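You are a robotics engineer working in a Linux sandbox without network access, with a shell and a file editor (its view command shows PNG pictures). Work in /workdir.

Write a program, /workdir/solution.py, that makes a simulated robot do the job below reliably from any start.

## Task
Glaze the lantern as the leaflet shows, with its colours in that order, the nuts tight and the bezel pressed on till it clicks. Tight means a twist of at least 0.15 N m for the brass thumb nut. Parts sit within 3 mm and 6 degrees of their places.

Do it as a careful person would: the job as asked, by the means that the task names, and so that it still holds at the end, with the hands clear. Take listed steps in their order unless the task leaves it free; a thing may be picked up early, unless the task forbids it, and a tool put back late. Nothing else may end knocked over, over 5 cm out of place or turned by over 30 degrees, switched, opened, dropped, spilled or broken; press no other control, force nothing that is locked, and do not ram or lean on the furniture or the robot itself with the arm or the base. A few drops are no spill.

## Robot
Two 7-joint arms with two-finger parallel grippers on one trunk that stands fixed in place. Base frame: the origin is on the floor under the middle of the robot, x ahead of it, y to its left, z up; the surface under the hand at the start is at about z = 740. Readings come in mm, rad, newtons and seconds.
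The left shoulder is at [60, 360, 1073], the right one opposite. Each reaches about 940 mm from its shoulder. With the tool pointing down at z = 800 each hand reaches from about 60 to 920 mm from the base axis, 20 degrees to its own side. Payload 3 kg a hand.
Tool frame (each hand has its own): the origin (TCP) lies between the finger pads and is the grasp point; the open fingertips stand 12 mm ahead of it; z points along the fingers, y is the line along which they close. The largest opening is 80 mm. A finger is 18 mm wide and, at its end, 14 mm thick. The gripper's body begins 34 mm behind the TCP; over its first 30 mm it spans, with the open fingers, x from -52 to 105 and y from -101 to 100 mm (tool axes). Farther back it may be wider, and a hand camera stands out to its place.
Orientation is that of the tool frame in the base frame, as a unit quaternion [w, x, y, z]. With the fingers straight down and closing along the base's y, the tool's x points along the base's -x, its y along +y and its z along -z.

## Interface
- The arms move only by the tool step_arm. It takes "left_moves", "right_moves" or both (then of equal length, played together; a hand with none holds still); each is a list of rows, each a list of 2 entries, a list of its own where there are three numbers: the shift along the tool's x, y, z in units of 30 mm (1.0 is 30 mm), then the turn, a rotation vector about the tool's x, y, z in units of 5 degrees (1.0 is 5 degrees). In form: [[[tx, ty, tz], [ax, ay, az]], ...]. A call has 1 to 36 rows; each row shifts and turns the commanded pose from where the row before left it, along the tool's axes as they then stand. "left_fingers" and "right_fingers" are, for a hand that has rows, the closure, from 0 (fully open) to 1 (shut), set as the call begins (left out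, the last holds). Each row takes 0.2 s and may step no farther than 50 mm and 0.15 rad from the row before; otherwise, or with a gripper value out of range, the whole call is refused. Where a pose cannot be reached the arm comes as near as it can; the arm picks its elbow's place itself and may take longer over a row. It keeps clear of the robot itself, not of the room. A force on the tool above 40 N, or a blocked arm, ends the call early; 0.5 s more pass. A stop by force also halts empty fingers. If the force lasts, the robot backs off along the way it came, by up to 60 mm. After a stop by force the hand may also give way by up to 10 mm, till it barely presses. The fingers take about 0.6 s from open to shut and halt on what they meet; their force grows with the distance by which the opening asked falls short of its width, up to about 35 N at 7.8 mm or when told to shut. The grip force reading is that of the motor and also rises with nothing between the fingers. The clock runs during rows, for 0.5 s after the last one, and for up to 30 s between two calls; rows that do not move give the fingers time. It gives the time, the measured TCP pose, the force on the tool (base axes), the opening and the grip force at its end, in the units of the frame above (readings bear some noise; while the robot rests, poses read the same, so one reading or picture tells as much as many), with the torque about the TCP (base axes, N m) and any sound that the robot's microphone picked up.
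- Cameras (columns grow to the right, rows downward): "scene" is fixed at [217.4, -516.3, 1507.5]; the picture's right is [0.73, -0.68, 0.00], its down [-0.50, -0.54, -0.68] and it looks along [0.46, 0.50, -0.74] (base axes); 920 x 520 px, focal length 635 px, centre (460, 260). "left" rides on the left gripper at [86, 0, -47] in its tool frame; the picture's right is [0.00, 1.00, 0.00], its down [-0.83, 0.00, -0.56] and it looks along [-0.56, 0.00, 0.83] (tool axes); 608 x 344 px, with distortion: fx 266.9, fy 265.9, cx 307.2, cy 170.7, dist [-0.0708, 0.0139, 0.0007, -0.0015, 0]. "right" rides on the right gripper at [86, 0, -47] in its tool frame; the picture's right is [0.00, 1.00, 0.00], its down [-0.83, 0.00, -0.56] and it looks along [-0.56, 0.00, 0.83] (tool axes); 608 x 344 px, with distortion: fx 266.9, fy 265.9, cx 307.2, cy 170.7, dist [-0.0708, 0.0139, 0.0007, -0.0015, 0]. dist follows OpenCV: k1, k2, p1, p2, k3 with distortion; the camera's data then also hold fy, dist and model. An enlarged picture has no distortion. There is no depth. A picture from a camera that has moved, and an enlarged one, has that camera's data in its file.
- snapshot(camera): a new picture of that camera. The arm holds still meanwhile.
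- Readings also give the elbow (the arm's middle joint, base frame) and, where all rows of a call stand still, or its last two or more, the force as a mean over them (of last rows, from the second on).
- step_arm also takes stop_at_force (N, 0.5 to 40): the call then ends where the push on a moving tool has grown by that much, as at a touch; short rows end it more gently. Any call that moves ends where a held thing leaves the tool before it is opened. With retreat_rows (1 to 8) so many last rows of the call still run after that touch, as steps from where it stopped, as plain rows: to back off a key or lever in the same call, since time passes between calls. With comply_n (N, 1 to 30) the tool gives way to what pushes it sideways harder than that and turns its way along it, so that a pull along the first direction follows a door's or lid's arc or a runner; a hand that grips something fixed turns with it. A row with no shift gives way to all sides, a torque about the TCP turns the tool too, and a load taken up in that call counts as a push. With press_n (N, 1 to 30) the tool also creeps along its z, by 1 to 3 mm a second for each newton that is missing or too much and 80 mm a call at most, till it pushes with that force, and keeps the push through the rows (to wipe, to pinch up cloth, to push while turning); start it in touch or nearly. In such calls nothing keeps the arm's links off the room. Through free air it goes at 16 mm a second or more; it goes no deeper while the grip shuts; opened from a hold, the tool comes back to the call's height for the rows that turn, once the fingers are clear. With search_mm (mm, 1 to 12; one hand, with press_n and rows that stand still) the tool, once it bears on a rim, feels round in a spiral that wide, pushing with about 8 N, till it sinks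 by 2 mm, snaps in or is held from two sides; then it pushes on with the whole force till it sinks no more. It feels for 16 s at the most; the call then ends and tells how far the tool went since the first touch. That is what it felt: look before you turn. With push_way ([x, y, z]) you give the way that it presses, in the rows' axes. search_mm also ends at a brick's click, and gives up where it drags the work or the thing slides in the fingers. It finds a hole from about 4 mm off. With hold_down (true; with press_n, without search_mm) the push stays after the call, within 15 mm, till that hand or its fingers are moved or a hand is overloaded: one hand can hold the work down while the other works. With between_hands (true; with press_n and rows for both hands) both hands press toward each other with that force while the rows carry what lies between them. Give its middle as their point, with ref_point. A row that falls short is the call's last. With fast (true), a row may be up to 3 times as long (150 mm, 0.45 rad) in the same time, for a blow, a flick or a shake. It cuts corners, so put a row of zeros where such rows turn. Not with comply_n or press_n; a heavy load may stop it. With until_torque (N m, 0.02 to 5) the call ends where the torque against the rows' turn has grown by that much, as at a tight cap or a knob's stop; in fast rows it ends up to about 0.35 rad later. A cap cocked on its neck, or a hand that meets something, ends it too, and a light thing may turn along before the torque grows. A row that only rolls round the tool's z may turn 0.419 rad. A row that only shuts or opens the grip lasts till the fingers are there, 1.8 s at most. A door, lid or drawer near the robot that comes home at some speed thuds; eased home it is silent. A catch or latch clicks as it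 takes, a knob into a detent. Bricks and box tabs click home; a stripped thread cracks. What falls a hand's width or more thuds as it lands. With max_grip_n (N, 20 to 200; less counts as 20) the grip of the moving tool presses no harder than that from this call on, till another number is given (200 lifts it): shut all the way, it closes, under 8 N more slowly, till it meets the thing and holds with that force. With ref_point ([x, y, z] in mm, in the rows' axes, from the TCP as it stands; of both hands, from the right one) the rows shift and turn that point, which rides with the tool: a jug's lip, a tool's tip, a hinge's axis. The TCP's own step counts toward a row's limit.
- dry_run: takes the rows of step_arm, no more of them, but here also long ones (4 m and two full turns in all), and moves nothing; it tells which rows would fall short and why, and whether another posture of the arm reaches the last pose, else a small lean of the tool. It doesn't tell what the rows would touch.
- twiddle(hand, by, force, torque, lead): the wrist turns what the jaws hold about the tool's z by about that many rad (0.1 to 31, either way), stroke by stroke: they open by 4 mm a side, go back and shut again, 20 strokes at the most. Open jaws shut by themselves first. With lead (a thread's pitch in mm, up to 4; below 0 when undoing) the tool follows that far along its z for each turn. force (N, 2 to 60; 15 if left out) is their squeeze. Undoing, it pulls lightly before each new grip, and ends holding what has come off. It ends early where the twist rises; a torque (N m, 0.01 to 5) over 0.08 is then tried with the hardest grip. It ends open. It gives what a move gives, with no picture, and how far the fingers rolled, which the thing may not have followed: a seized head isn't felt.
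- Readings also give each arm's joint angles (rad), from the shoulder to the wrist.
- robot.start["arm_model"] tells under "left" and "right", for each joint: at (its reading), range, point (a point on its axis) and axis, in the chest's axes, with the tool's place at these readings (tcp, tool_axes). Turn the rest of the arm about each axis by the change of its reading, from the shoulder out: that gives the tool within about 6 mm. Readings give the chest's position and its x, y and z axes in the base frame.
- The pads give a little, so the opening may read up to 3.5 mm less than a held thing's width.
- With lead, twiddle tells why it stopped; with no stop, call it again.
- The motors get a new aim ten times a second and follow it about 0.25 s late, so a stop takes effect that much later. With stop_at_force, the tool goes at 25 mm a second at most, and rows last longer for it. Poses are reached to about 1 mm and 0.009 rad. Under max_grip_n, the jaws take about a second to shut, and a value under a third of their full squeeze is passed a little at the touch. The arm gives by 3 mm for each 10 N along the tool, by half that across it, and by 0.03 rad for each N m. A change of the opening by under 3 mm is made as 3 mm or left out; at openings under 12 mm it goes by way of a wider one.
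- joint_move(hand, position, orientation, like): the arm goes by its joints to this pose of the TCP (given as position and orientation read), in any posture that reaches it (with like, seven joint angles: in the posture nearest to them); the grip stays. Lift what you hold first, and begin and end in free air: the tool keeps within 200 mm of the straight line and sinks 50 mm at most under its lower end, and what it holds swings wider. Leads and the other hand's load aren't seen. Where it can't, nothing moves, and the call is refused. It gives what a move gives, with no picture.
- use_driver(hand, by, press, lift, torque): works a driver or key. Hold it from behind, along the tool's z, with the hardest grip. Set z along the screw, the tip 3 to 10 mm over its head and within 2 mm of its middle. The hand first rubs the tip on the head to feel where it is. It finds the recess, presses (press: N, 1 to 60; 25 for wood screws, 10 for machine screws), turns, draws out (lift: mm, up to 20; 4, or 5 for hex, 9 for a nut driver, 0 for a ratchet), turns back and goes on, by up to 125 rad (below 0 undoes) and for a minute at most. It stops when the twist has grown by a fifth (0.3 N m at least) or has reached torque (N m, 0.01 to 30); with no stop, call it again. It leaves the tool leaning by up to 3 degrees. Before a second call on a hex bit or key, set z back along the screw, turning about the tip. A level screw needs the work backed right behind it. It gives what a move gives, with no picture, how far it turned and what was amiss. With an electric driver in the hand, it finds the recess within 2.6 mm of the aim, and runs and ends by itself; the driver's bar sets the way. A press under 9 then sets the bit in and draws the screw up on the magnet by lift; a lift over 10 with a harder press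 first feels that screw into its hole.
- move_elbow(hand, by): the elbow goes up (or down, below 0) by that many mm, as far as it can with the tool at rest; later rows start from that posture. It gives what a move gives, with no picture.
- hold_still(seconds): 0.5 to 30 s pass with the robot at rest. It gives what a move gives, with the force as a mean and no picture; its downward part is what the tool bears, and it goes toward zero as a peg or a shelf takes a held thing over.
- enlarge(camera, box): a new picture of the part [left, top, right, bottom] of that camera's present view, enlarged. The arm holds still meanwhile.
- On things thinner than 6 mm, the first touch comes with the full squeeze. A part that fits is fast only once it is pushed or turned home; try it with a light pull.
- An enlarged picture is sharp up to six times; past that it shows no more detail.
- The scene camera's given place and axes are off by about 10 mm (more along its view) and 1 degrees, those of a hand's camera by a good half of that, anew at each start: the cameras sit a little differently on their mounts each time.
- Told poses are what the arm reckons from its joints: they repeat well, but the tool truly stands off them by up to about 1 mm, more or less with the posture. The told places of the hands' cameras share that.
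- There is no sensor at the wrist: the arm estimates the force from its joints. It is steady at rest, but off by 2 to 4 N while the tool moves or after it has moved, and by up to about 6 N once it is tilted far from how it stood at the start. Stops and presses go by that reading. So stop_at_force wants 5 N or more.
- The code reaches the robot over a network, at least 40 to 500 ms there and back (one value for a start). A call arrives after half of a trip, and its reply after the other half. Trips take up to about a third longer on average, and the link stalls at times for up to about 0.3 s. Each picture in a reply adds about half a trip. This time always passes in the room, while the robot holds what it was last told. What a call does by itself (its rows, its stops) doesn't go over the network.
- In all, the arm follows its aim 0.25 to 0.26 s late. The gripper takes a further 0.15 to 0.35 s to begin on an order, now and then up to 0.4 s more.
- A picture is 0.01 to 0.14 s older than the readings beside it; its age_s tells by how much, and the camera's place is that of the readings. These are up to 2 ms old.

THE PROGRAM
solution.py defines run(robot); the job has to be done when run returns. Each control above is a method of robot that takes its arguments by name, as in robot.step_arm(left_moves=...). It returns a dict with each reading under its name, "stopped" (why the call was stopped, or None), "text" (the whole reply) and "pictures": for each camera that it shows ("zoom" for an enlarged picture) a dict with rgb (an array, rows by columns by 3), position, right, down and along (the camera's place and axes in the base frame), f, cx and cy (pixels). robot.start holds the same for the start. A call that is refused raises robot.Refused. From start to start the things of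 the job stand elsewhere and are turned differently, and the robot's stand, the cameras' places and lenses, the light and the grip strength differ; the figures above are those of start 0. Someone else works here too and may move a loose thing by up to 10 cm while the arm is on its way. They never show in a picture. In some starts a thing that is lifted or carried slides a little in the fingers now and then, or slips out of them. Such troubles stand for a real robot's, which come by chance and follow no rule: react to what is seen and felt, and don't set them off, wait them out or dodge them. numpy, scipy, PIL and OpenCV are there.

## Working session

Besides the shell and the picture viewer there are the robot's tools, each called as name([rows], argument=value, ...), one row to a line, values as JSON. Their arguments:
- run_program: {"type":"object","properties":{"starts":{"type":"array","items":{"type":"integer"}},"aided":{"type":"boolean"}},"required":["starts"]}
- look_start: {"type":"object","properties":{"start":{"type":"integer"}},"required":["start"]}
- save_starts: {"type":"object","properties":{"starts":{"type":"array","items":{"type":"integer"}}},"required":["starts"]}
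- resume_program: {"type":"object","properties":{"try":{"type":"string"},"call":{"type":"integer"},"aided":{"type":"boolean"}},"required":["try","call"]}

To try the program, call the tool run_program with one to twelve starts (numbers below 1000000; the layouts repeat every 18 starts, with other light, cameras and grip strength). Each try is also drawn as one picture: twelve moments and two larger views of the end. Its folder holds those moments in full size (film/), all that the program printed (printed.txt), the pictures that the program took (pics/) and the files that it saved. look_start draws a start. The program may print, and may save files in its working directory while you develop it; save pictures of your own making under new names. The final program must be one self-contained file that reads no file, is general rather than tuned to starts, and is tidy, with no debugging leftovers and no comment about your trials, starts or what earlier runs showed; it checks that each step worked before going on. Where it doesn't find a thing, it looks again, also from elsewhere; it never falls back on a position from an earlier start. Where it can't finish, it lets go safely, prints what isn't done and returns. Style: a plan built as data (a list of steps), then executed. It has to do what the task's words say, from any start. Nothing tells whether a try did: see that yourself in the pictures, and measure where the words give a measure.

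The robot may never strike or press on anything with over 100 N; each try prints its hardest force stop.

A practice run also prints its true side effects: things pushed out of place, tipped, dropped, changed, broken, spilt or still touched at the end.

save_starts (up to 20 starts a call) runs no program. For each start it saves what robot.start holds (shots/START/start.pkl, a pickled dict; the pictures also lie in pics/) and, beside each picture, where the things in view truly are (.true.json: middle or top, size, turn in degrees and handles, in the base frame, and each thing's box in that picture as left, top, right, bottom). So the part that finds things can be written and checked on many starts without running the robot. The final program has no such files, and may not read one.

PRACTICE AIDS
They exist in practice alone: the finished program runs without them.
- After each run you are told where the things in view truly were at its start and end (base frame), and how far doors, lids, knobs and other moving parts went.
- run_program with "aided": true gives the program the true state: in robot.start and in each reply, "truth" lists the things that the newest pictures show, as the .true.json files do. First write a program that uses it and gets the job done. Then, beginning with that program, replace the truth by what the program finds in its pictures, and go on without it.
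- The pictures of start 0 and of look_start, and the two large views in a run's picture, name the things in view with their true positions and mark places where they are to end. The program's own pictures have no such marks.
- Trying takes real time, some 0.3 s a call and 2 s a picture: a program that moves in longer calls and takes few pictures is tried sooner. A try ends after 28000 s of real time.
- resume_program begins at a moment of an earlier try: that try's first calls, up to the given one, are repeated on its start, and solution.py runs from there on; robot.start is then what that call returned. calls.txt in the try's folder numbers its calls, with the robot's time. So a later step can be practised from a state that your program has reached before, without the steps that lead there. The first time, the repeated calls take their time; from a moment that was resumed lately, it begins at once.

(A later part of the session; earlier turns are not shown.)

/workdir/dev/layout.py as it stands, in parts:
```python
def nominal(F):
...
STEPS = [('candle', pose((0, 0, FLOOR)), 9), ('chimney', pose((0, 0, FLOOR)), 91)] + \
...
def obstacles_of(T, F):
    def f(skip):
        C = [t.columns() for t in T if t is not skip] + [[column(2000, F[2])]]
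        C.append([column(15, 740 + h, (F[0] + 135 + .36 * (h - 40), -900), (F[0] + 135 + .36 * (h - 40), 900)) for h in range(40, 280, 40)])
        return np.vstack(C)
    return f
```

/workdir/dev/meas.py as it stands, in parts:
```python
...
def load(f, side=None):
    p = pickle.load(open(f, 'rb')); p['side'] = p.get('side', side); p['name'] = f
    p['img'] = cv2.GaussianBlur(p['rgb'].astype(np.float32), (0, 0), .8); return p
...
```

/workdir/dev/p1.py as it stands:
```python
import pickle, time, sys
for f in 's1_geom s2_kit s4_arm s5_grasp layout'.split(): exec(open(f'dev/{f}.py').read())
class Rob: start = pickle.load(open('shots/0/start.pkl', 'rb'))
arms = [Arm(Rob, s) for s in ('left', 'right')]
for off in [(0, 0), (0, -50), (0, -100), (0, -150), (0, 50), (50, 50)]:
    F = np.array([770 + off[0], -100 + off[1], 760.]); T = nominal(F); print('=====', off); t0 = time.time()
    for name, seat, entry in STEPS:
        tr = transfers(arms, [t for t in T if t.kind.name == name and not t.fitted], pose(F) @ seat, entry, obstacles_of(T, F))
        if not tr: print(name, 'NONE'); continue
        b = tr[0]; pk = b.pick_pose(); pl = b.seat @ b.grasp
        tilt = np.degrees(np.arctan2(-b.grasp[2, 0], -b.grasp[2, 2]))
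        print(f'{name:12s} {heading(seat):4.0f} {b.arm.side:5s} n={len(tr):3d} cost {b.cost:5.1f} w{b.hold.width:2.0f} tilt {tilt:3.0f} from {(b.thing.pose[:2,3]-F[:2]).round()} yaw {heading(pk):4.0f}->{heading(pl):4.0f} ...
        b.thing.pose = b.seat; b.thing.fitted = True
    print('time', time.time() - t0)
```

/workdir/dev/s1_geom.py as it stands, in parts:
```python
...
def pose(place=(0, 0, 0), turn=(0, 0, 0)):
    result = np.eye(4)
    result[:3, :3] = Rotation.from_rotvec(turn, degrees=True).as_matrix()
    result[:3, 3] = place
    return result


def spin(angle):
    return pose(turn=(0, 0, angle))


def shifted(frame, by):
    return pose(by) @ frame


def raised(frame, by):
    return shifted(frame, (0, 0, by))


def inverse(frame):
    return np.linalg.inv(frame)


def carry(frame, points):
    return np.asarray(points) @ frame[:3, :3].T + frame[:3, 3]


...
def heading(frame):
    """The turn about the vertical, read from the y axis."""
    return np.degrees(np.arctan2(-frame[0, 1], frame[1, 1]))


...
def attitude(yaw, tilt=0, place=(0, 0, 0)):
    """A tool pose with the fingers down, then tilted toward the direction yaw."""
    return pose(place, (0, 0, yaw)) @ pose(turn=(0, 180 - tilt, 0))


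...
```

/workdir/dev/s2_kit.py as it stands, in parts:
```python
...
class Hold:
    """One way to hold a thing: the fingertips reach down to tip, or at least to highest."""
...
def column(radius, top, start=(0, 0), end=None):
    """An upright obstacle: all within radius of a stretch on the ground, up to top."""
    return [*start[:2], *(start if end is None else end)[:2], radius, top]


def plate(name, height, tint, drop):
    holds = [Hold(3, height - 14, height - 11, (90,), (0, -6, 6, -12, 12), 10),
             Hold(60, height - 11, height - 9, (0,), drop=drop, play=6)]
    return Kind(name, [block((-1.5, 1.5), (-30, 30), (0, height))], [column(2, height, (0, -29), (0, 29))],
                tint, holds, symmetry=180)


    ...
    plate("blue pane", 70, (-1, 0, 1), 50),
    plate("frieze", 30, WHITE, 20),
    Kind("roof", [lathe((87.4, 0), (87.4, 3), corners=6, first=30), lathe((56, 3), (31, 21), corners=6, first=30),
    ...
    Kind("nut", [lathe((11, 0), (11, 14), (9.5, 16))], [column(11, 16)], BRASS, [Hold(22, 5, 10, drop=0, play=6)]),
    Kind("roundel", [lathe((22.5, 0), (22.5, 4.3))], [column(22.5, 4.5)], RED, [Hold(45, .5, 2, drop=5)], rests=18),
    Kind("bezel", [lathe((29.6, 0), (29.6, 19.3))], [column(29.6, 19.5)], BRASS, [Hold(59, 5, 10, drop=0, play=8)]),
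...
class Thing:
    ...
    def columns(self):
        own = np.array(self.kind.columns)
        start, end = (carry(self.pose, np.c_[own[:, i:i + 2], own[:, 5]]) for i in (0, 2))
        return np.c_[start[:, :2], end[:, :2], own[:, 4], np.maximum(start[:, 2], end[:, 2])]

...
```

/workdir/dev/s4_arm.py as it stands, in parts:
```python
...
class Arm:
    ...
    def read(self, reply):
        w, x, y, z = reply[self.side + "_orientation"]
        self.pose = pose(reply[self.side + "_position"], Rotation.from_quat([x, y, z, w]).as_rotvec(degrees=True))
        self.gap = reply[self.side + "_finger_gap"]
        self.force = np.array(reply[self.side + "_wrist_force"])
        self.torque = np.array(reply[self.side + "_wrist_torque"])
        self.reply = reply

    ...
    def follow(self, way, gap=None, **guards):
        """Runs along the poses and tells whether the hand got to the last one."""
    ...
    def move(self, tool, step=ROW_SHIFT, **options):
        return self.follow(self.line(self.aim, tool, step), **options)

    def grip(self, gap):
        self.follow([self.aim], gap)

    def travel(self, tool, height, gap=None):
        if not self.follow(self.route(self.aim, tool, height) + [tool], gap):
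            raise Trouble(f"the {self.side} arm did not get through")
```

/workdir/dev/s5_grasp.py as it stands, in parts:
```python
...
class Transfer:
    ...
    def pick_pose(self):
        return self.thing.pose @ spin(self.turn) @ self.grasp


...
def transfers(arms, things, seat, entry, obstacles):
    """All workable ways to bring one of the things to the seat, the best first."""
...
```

```bash
cd /workdir; python3 - <<'EOF'
import re
s = open('dev/layout.py').read()
s = s.replace("column(15, 740 + h, (F[0] + 135 + .36 * (h - 40), -900), (F[0] + 135 + .36 * (h - 40), 900)) for h in range(40, 280, 40)", "column(10, 740 + h, (F[0] + 145 + .45 * h, -900), (F[0] + 145 + .45 * h, 900)) for h in range(30, 280, 30)")
open('dev/layout.py', 'w').write(s)
s = open('dev/s2_kit.py').read()
s = s.replace("Hold(45, .5, 2, drop=5)", "Hold(45, .5, 2, drop=8)")
open('dev/s2_kit.py', 'w').write(s)
EOF
python3 dev/p1.py | grep -E "=====|NONE|orange|green|roundel|nut .* (left|tilt +-?[1-4])|w60|time"
```

```text
===== (0, 0)
orange pane   180 right n= 61 cost   1.8 w 3 tilt   0 from [-165.  215.] yaw   90->  90 str 636 612 drop 0.7 g [-0.  -0.  68.3]
green pane   -120 right n= 83 cost   1.5 w 3 tilt   0 from [-100.  125.] yaw   90-> 150 str 635 623 drop 0.0 g [-0.  -0.  68.3]
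orange pane    -0 right n=  4 cost  35.5 w 3 tilt  25 from [-100.  305.] yaw   90->  90 str 701 706 drop 6.9 g [ 0.  10.6 68.9]
green pane     60 right n= 27 cost   9.9 w 3 tilt  15 from [-165.  305.] yaw   90-> -30 str 671 693 drop 0.0 g [ 0.  11.2 68.5]
nut            -0 right n= 21 cost   4.1 w22 tilt  15 from [-150.  -55.] yaw   60->  45 str 483 690 drop 0.0 g [-0.8  0.  17.5]
nut            -0 left  n= 64 cost   0.8 w22 tilt   0 from [-150.   55.] yaw  -60-> -45 str 610 689 drop 0.0 g [-0.   0.  17.3]
roundel        -0 right n= 26 cost  16.6 w45 tilt  20 from [-20. 200.] yaw   60->  60 str 691 618 drop 5.6 g [-1.1  0.  13.2]
time 12.895548343658447
===== (0, -50)
orange pane   180 right n= 54 cost   1.9 w 3 tilt   0 from [-165.  215.] yaw   90->  90 str 604 595 drop 0.7 g [-0.  -0.  68.3]
green pane   -120 right n= 75 cost   1.4 w 3 tilt   0 from [-165.  305.] yaw   90-> 150 str 663 610 drop 0.0 g [-0.  -0.  68.3]
orange pane    -0 right n= 15 cost  13.7 w 3 tilt  10 from [-100.  305.] yaw   90->  90 str 694 704 drop 0.0 g [ 0.   5.5 68.4]
green pane     60 right n= 39 cost   5.2 w 3 tilt -10 from [-100.  125.] yaw   90-> 150 str 624 680 drop 0.0 g [-0.  -5.5 68.4]
nut            -0 right n= 27 cost   2.8 w22 tilt  10 from [-150.  -55.] yaw   60->  45 str 479 690 drop 0.0 g [-0.5  0.  17.4]
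roundel        -0 right n= 24 cost  12.7 w45 tilt  10 from [-20. 200.] yaw   60->  60 str 690 629 drop 5.0 g [-0.5  0.  12.9]
time 10.867982625961304
===== (0, -100)
orange pane   180 right n= 71 cost   2.0 w 3 tilt   0 from [-100.  305.] yaw   90->  90 str 680 581 drop 0.7 g [-0.  -0.  68.3]
green pane   -120 right n= 78 cost   1.5 w 3 tilt   0 from [-165.  305.] yaw   90-> 150 str 630 601 drop 0.0 g [-0.  -0.  68.3]
orange pane    -0 right n= 39 cost   8.2 w 3 tilt  10 from [-165.  215.] yaw   90->  90 str 559 694 drop 0.0 g [ 0.   5.5 68.4]
green pane     60 right n= 39 cost   1.6 w 3 tilt   0 from [-100.  125.] yaw   90-> 150 str 587 683 drop 0.0 g [-0.  -0.  68.3]
roundel        -0 right n= 21 cost   8.7 w45 tilt   0 from [-20. 200.] yaw   75->  60 str 694 643 drop 3.7 g [-0.   0.  12.8]
time 11.246620178222656
===== (0, -150)
orange pane   180 right n= 78 cost   2.1 w 3 tilt   0 from [-100.  305.] yaw   90->  90 str 651 571 drop 0.7 g [-0.  -0.  68.3]
green pane   -120 right n= 78 cost   1.6 w 3 tilt   0 from [-165.  305.] yaw   90-> 150 str 598 595 drop 0.0 g [-0.  -0.  68.3]
orange pane    -0 right n= 39 cost   4.9 w 3 tilt   0 from [-165.  215.] yaw   90->  90 str 548 691 drop 0.7 g [-0.  -0.  68.3]
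green pane     60 right n= 39 cost   1.7 w 3 tilt   0 from [-100.  125.] yaw   90-> 150 str 567 670 drop 0.0 g [-0.  -0.  68.3]
roundel        -0 right n= 17 cost   7.6 w45 tilt   0 from [-20. 200.] yaw   75->  60 str 673 633 drop 3.7 g [-0.   0.  12.8]
time 10.952984094619751
===== (0, 50)
orange pane   180 left  n= 81 cost   0.6 w 3 tilt   0 from [-165.  215.] yaw  -90-> -90 str 492 680 drop 0.0 g [-0.  -0.  68.3]
green pane   -120 right n= 96 cost   1.4 w 3 tilt   0 from [-100.  125.] yaw   90-> 150 str 662 639 drop 0.0 g [-0.  -0.  68.3]
orange pane NONE
green pane     60 left  n= 30 cost  10.5 w 3 tilt  15 from [-165.  305.] yaw  -90-> -30 str 463 697 drop 0.0 g [ 0.  11.2 68.5]
nut            -0 right n= 18 cost   5.9 w22 tilt  20 from [-150.  -55.] yaw   75->  15 str 500 691 drop 0.0 g [-1.1  0.  17.7]
nut            -0 left  n= 64 cost   0.7 w22 tilt   0 from [-150.   55.] yaw  -60-> -45 str 582 663 drop 0.0 g [-0.   0.  17.3]
roundel        -0 left  n= 22 cost  14.8 w45 tilt  15 from [-20. 200.] yaw  -60-> -60 str 604 688 drop 5.4 g [-0.8  0.  13. ]
time 11.634180545806885
===== (50, 50)
orange pane   180 right n= 33 cost   4.1 w 3 tilt  10 from [-165.  215.] yaw   90->  90 str 688 666 drop 0.0 g [ 0.   5.5 68.4]
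green pane   -120 right n= 32 cost   5.3 w 3 tilt  10 from [-100.  125.] yaw   90-> -30 str 688 668 drop 0.0 g [ 0.   5.5 68.4]
orange pane NONE
green pane NONE
frieze NONE
nut NONE
nut            -0 left  n= 96 cost   1.8 w22 tilt   5 from [-150.   55.] yaw  -60-> -60 str 610 691 drop 0.0 g [-0.2  0.  17.3]
nut            -0 right n= 26 cost   2.8 w22 tilt  10 from [-150.  -55.] yaw   60->  75 str 555 691 drop 0.0 g [-0.5  0.  17.4]
roundel        -0 left  n= 10 cost  19.5 w45 tilt  30 from [-20. 200.] yaw  -75-> -45 str 645 686 drop 5.7 g [-1.8  0.  13.7]
time 11.091634035110474
```

```bash
cd /workdir; python3 - <<'EOF'
s = open('dev/s2_kit.py').read()
s = s.replace("(0, -6, 6, -12, 12), 10)", "(0, -6, 6, -12, 12, -18, 18), 25)").replace("Hold(60, height - 11, height - 9, (0,), drop=drop, play=6)", "Hold(60, height - 9, height - 7, (0,), drop=62, play=6)")
s = s.replace("def plate(name, height, tint, drop):", "def plate(name, height, tint):").replace(", 50),", "),").replace("WHITE, 20),", "WHITE),")
open('dev/s2_kit.py', 'w').write(s)
s = open('dev/p1.py').read()
s = s.replace("[(0, 0), (0, -50), (0, -100), (0, -150), (0, 50), (50, 50)]", "[(0, 0), (0, 50), (50, 50)]")
open('dev/p1.py', 'w').write(s)
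EOF
python3 dev/p1.py | grep -E "=====|NONE|orange|green|frieze +(-0|60)|nut .* (left|tilt +-?[1-4])|w60|time"
```

```text
===== (0, 0)
orange pane   180 right n=212 cost   1.8 w 3 tilt   0 from [-165.  215.] yaw   90->  90 str 636 612 drop 0.7 g [-0.  -0.  68.3]
green pane   -120 right n=198 cost   1.5 w 3 tilt   0 from [-100.  125.] yaw   90-> 150 str 635 623 drop 0.0 g [-0.  -0.  68.3]
orange pane    -0 right n= 36 cost  35.5 w 3 tilt  25 from [-100.  305.] yaw   90->  90 str 701 706 drop 6.9 g [ 0.  10.6 68.9]
green pane     60 right n= 85 cost   9.9 w 3 tilt  15 from [-165.  305.] yaw   90-> -30 str 671 693 drop 0.0 g [ 0.  11.2 68.5]
frieze         -0 right n=150 cost  12.0 w 3 tilt  35 from [-100. -215.] yaw   90->  90 str 538 697 drop 0.0 g [-0.  -3.  28.9]
frieze         60 right n=238 cost   5.7 w 3 tilt -15 from [-100. -305.] yaw   90-> 150 str 529 685 drop 0.0 g [ 0.   0.8 28.5]
nut            -0 right n= 21 cost   4.1 w22 tilt  15 from [-150.  -55.] yaw   60->  45 str 483 690 drop 0.0 g [-0.8  0.  17.5]
nut            -0 left  n= 64 cost   0.8 w22 tilt   0 from [-150.   55.] yaw  -60-> -45 str 610 689 drop 0.0 g [-0.   0.  17.3]
time 15.682535886764526
===== (0, 50)
orange pane   180 left  n=205 cost   0.6 w 3 tilt   0 from [-165.  215.] yaw  -90-> -90 str 492 680 drop 0.0 g [-0.  -0.  68.3]
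green pane   -120 right n=200 cost   1.4 w 3 tilt   0 from [-100.  125.] yaw   90-> 150 str 662 639 drop 0.0 g [-0.  -0.  68.3]
orange pane    -0 right n= 20 cost  63.3 w 3 tilt  35 from [-100.  305.] yaw   90->  90 str 710 710 drop 18.2 g [-0.  -3.  68.9]
green pane     60 left  n= 88 cost  10.5 w 3 tilt  15 from [-165.  305.] yaw  -90-> -30 str 463 697 drop 0.0 g [ 0.  11.2 68.5]
frieze         -0 right n= 84 cost  17.3 w 3 tilt  35 from [-100. -215.] yaw   90->  90 str 534 707 drop 0.0 g [-0.  -3.  28.9]
frieze         60 right n=180 cost   8.5 w 3 tilt -25 from [-165. -305.] yaw   90-> 150 str 474 693 drop 0.0 g [ 0.   1.4 28.9]
nut            -0 right n= 18 cost   5.9 w22 tilt  20 from [-150.  -55.] yaw   75->  15 str 500 691 drop 0.0 g [-1.1  0.  17.7]
nut            -0 left  n= 64 cost   0.7 w22 tilt   0 from [-150.   55.] yaw  -60-> -45 str 582 663 drop 0.0 g [-0.   0.  17.3]
time 14.687481880187988
===== (50, 50)
orange pane   180 right n=129 cost   4.1 w 3 tilt  10 from [-165.  215.] yaw   90->  90 str 688 666 drop 0.0 g [ 0.   5.5 68.4]
green pane   -120 right n=116 cost   5.3 w 3 tilt  10 from [-100.  125.] yaw   90-> -30 str 688 668 drop 0.0 g [ 0.   5.5 68.4]
orange pane NONE
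green pane     60 left  n= 36 cost  36.8 w 3 tilt  25 from [-165.  305.] yaw  -90-> -30 str 510 704 drop 11.8 g [-0.  -1.4 68.9]
frieze         -0 right n= 18 cost  61.7 w60 tilt  35 from [-100. -305.] yaw   -0->  -0 str 493 693 drop 25.3 g [-3.   0.  33.9]
frieze         60 right n= 16 cost  23.1 w 3 tilt -45 from [-100. -215.] yaw   90-> 150 str 631 712 drop 0.0 g [ 0.   5.2 28.2]
nut NONE
nut            -0 left  n= 96 cost   1.8 w22 tilt   5 from [-150.   55.] yaw  -60-> -60 str 610 691 drop 0.0 g [-0.2  0.  17.3]
nut            -0 right n= 26 cost   2.8 w22 tilt  10 from [-150.  -55.] yaw   60->  75 str 555 691 drop 0.0 g [-0.5  0.  17.4]
time 13.322927474975586
```

```bash
cd /workdir; python3 - <<'EOF'
import pickle
ids = {s: tuple(pickle.load(open(f'shots/{s}/start.pkl','rb'))['right_position']) for s in range(18)}
open('dev/ids.py', 'w').write('IDS = ' + repr({k: [round(float(x), 1) for x in v] for k, v in ids.items()}) + '\n')
EOF
cat > dev/dbg.py <<'EOF'
import sys, time, pickle
T0 = time.time()
def which(robot): return min(IDS, key=lambda s: np.abs(np.subtract(IDS[s], robot.start['right_position'])).sum())
def log(arm, tag):
    r = arm.reply; k = arm.side
    extra = [l for l in r['text'].split('\n') if not any(l.startswith(w) for w in ('t:', 'left', 'right', 'chest', 'truth', 'stopped'))]
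    print(f"{tag:10s} t {r['t']:.0f} w {time.time()-T0:.0f} {k[0]} p {arm.pose[:3,3].round(1)} e {(arm.pose[:3,3]-arm.aim[:3,3]).round(1)} yaw {heading(arm.pose):.1f} F {arm.force} T {arm.torque} gap {arm.gap} g {r[k+'_grasp_force']}", (r['stopped'] or '')[:110], str(extra)[:300] if any(extra) else '', flush=True)
def shot(arm, name, box=(0, 0, 608, 344)):
    r = arm.robot.enlarge(camera=arm.side, box=list(box)); pic = r['pictures']['zoom']
    pic.update(p=arm.pose[:3, 3], R=arm.pose[:3, :3], gap=arm.gap, side=arm.side, box=box, truth=r.get('truth'))
    pickle.dump(pic, open(name + '.pkl', 'wb')); cv2.imwrite(name + '.jpg', pic['rgb'][:, :, ::-1])
    return r.get('truth') or []
def truth_frame(robot):
    t = [t for t in robot.start['truth'] if t['name'] == 'lantern roof'][0]
    return np.array([t['centre'][0] - 28, t['centre'][1] + 245, 760.])
NAMES = {'candle': 'battery candle', 'chimney': 'glass chimney', 'frieze': 'leaded frieze', 'roof': 'lantern roof', 'roundel': 'red glass roundel'}
def tell(truth, thing, tag, at=None):
    n = NAMES.get(thing.kind.name, thing.kind.name.replace(' ', ' lantern '))
    c = [t for t in truth if t['name'] == n]
    at = thing.pose if at is None else at
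    mid = carry(at, [0, 0, {'candle': 45, 'chimney': 47.3, 'frieze': 15, 'roof': 19, 'roundel': 2.1}.get(thing.kind.name, 35)])
    if c:
        t = min(c, key=lambda t: np.linalg.norm(t['centre'] - mid)); d = t['centre'] - mid
        print('   truth', tag, n, d.round(1), {k: v for k, v in t.items() if k not in ('name', 'box', 'centre')}, flush=True); return d
EOF
cat > dev/e9.py <<'EOF'
def run(robot):
    sys.stdout = open('log.txt', 'w')
    me = which(robot); F = truth_frame(robot); T = nominal(F); obst = obstacles_of(T, F); print('start', me, F)
    arms = [Arm(robot, s) for s in ('left', 'right')]
    def park(a): a.travel(attitude(0, 0, (420, 440 * a.outward, 1050)), 1020)
    park(arms[0]); used = [arms[1]]
    steps = STEPS[14:] if me in (0, 1, 4, 6) else STEPS[:5] + STEPS[8:10] if me % 2 else STEPS[:2] + [STEPS[5], STEPS[6], STEPS[11], STEPS[12]]
    if me in (4, 6): steps = [STEPS[14], STEPS[18], STEPS[19], STEPS[15]]
    if me in (0, 1): steps = [STEPS[14], STEPS[17], STEPS[16]]
    for n, (name, seat, entry) in enumerate(steps):
        tr = transfers(arms, [t for t in T if t.kind.name == name and not t.fitted], pose(F) @ seat, entry, obst)
        if not tr: print(name, 'NONE'); continue
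        b = tr[0]; A = b.arm; tag = f'{n}{name.split()[0]}'
        print('=====', name, A.side, 'cost', round(b.cost, 1), 'drop', round(b.drop, 1), 'w', b.hold.width, 'tilt', round(np.degrees(np.arctan2(-b.grasp[2, 0], -b.grasp[2, 2]))), 'from', b.thing.pose[:3, 3])
        if A is not used[0]: park(used[0]); used[0] = A
        wide = b.hold.width + 2 * b.hold.play
        A.travel(raised(b.pick_pose(), 75), 990, wide); log(A, 'look')
        d = tell(shot(A, tag + '_pre'), b.thing, 'pre')
        if d is not None and np.hypot(*d[:2]) > 3:
            print('MOVED', d); b.thing.pose = shifted(b.thing.pose, (d[0], d[1], 0)); A.travel(raised(b.pick_pose(), 75), 990, wide); shot(A, tag + '_pre2')
        A.move(raised(b.pick_pose(), 20)); A.move(b.pick_pose(), step=5, stop_at_force=8); log(A, 'down')
        A.grip(0); log(A, 'shut')
        held = inverse(A.pose) @ b.thing.pose @ spin(b.turn); held[1, 3] = 0
        A.move(raised(A.aim, 20), step=7); log(A, 'lift')
        seat_tool = b.seat @ inverse(held)
        height = max(900 if name != 'nut' else 930, max(t.columns()[:, 5].max() for t in T) + 15) + b.grasp[2, 3] + 10
        A.travel(raised(seat_tool, entry + 8), max(height, 970)); log(A, 'hover')
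        tell(shot(A, tag + '_hover', (130, 0, 478, 344)), b.thing, 'hover', A.pose @ held)
        if A.gap < b.hold.width - 5 or A.gap < 1: print('LOST'); shot(A, tag + '_lost'); A.move(raised(A.aim, 60)); shot(A, tag + '_lost2'); b.thing.fitted = True; continue
        ok = A.move(raised(seat_tool, max(b.drop, 0) - (3 if b.drop < 1 else 0) - (2 if name in ('roundel', 'bezel') else 0)), step=5, stop_at_force=7); log(A, 'in'); print('   above seat', (A.pose[:3, 3] - seat_tool[:3, 3]).round(1))
        if name == 'bezel':
            shot(A, tag + '_on')
            for f in (10, 20, 30):
                A.move(raised(A.aim, -12), step=1, stop_at_force=f); log(A, 'press'); print('   above seat', (A.pose[:3, 3] - seat_tool[:3, 3]).round(1)); print(A.reply['text'])
        if name == 'nut':
            shot(A, tag + '_on')
            if me == 0:
                for i in range(3):
                    A.read(robot.twiddle(hand=A.side, by=25, force=15, torque=.25, lead=1)); A.aim = A.pose; log(A, 'twiddle'); print(A.reply['text'][-700:]); print('   above seat', (A.pose[:3, 3] - seat_tool[:3, 3]).round(1))
                    if 'twist' in A.reply['text']: break
            else:
                axis = pose(b.seat[:3, 3]); sweep = 150 if me == 1 else 50
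                about = lambda a, dz=0: raised(axis @ spin(a) @ inverse(axis) @ A.aim, dz)
                def arc(a, dz, step=8):
                    k = int(np.ceil(abs(a) / step)); return [about(a * i / k, dz * i / k) for i in range(1, k + 1)]
                for i in range(14 if me == 1 else 12):
                    A.follow(arc(-sweep, -sweep / 360), until_torque=.3); log(A, 'turn'); print('   above seat', (A.pose[:3, 3] - seat_tool[:3, 3]).round(1))
                    if A.reply['stopped']: break
                    A.grip(30); A.follow(arc(sweep, 0, 24), fast=True)
                    if i in (0, 3, 7): shot(A, f'{tag}_s{i}', (200, 150, 408, 344))
                    A.grip(0); log(A, 'grip')
        A.grip(b.hold.width + 8); log(A, 'open')
        A.move(raised(A.aim, 30), step=10); A.move(raised(A.aim, 60))
        b.thing.pose = b.seat; b.thing.fitted = True
        tell(shot(A, tag + '_after'), b.thing, 'after')
    sys.stdout.flush()
EOF
cat dev/s1_geom.py dev/s2_kit.py dev/s4_arm.py dev/s5_grasp.py dev/layout.py dev/ids.py dev/dbg.py dev/e9.py > solution.py; python3 -c "import ast;ast.parse(open('solution.py').read())"
```

```text
(no output)
```

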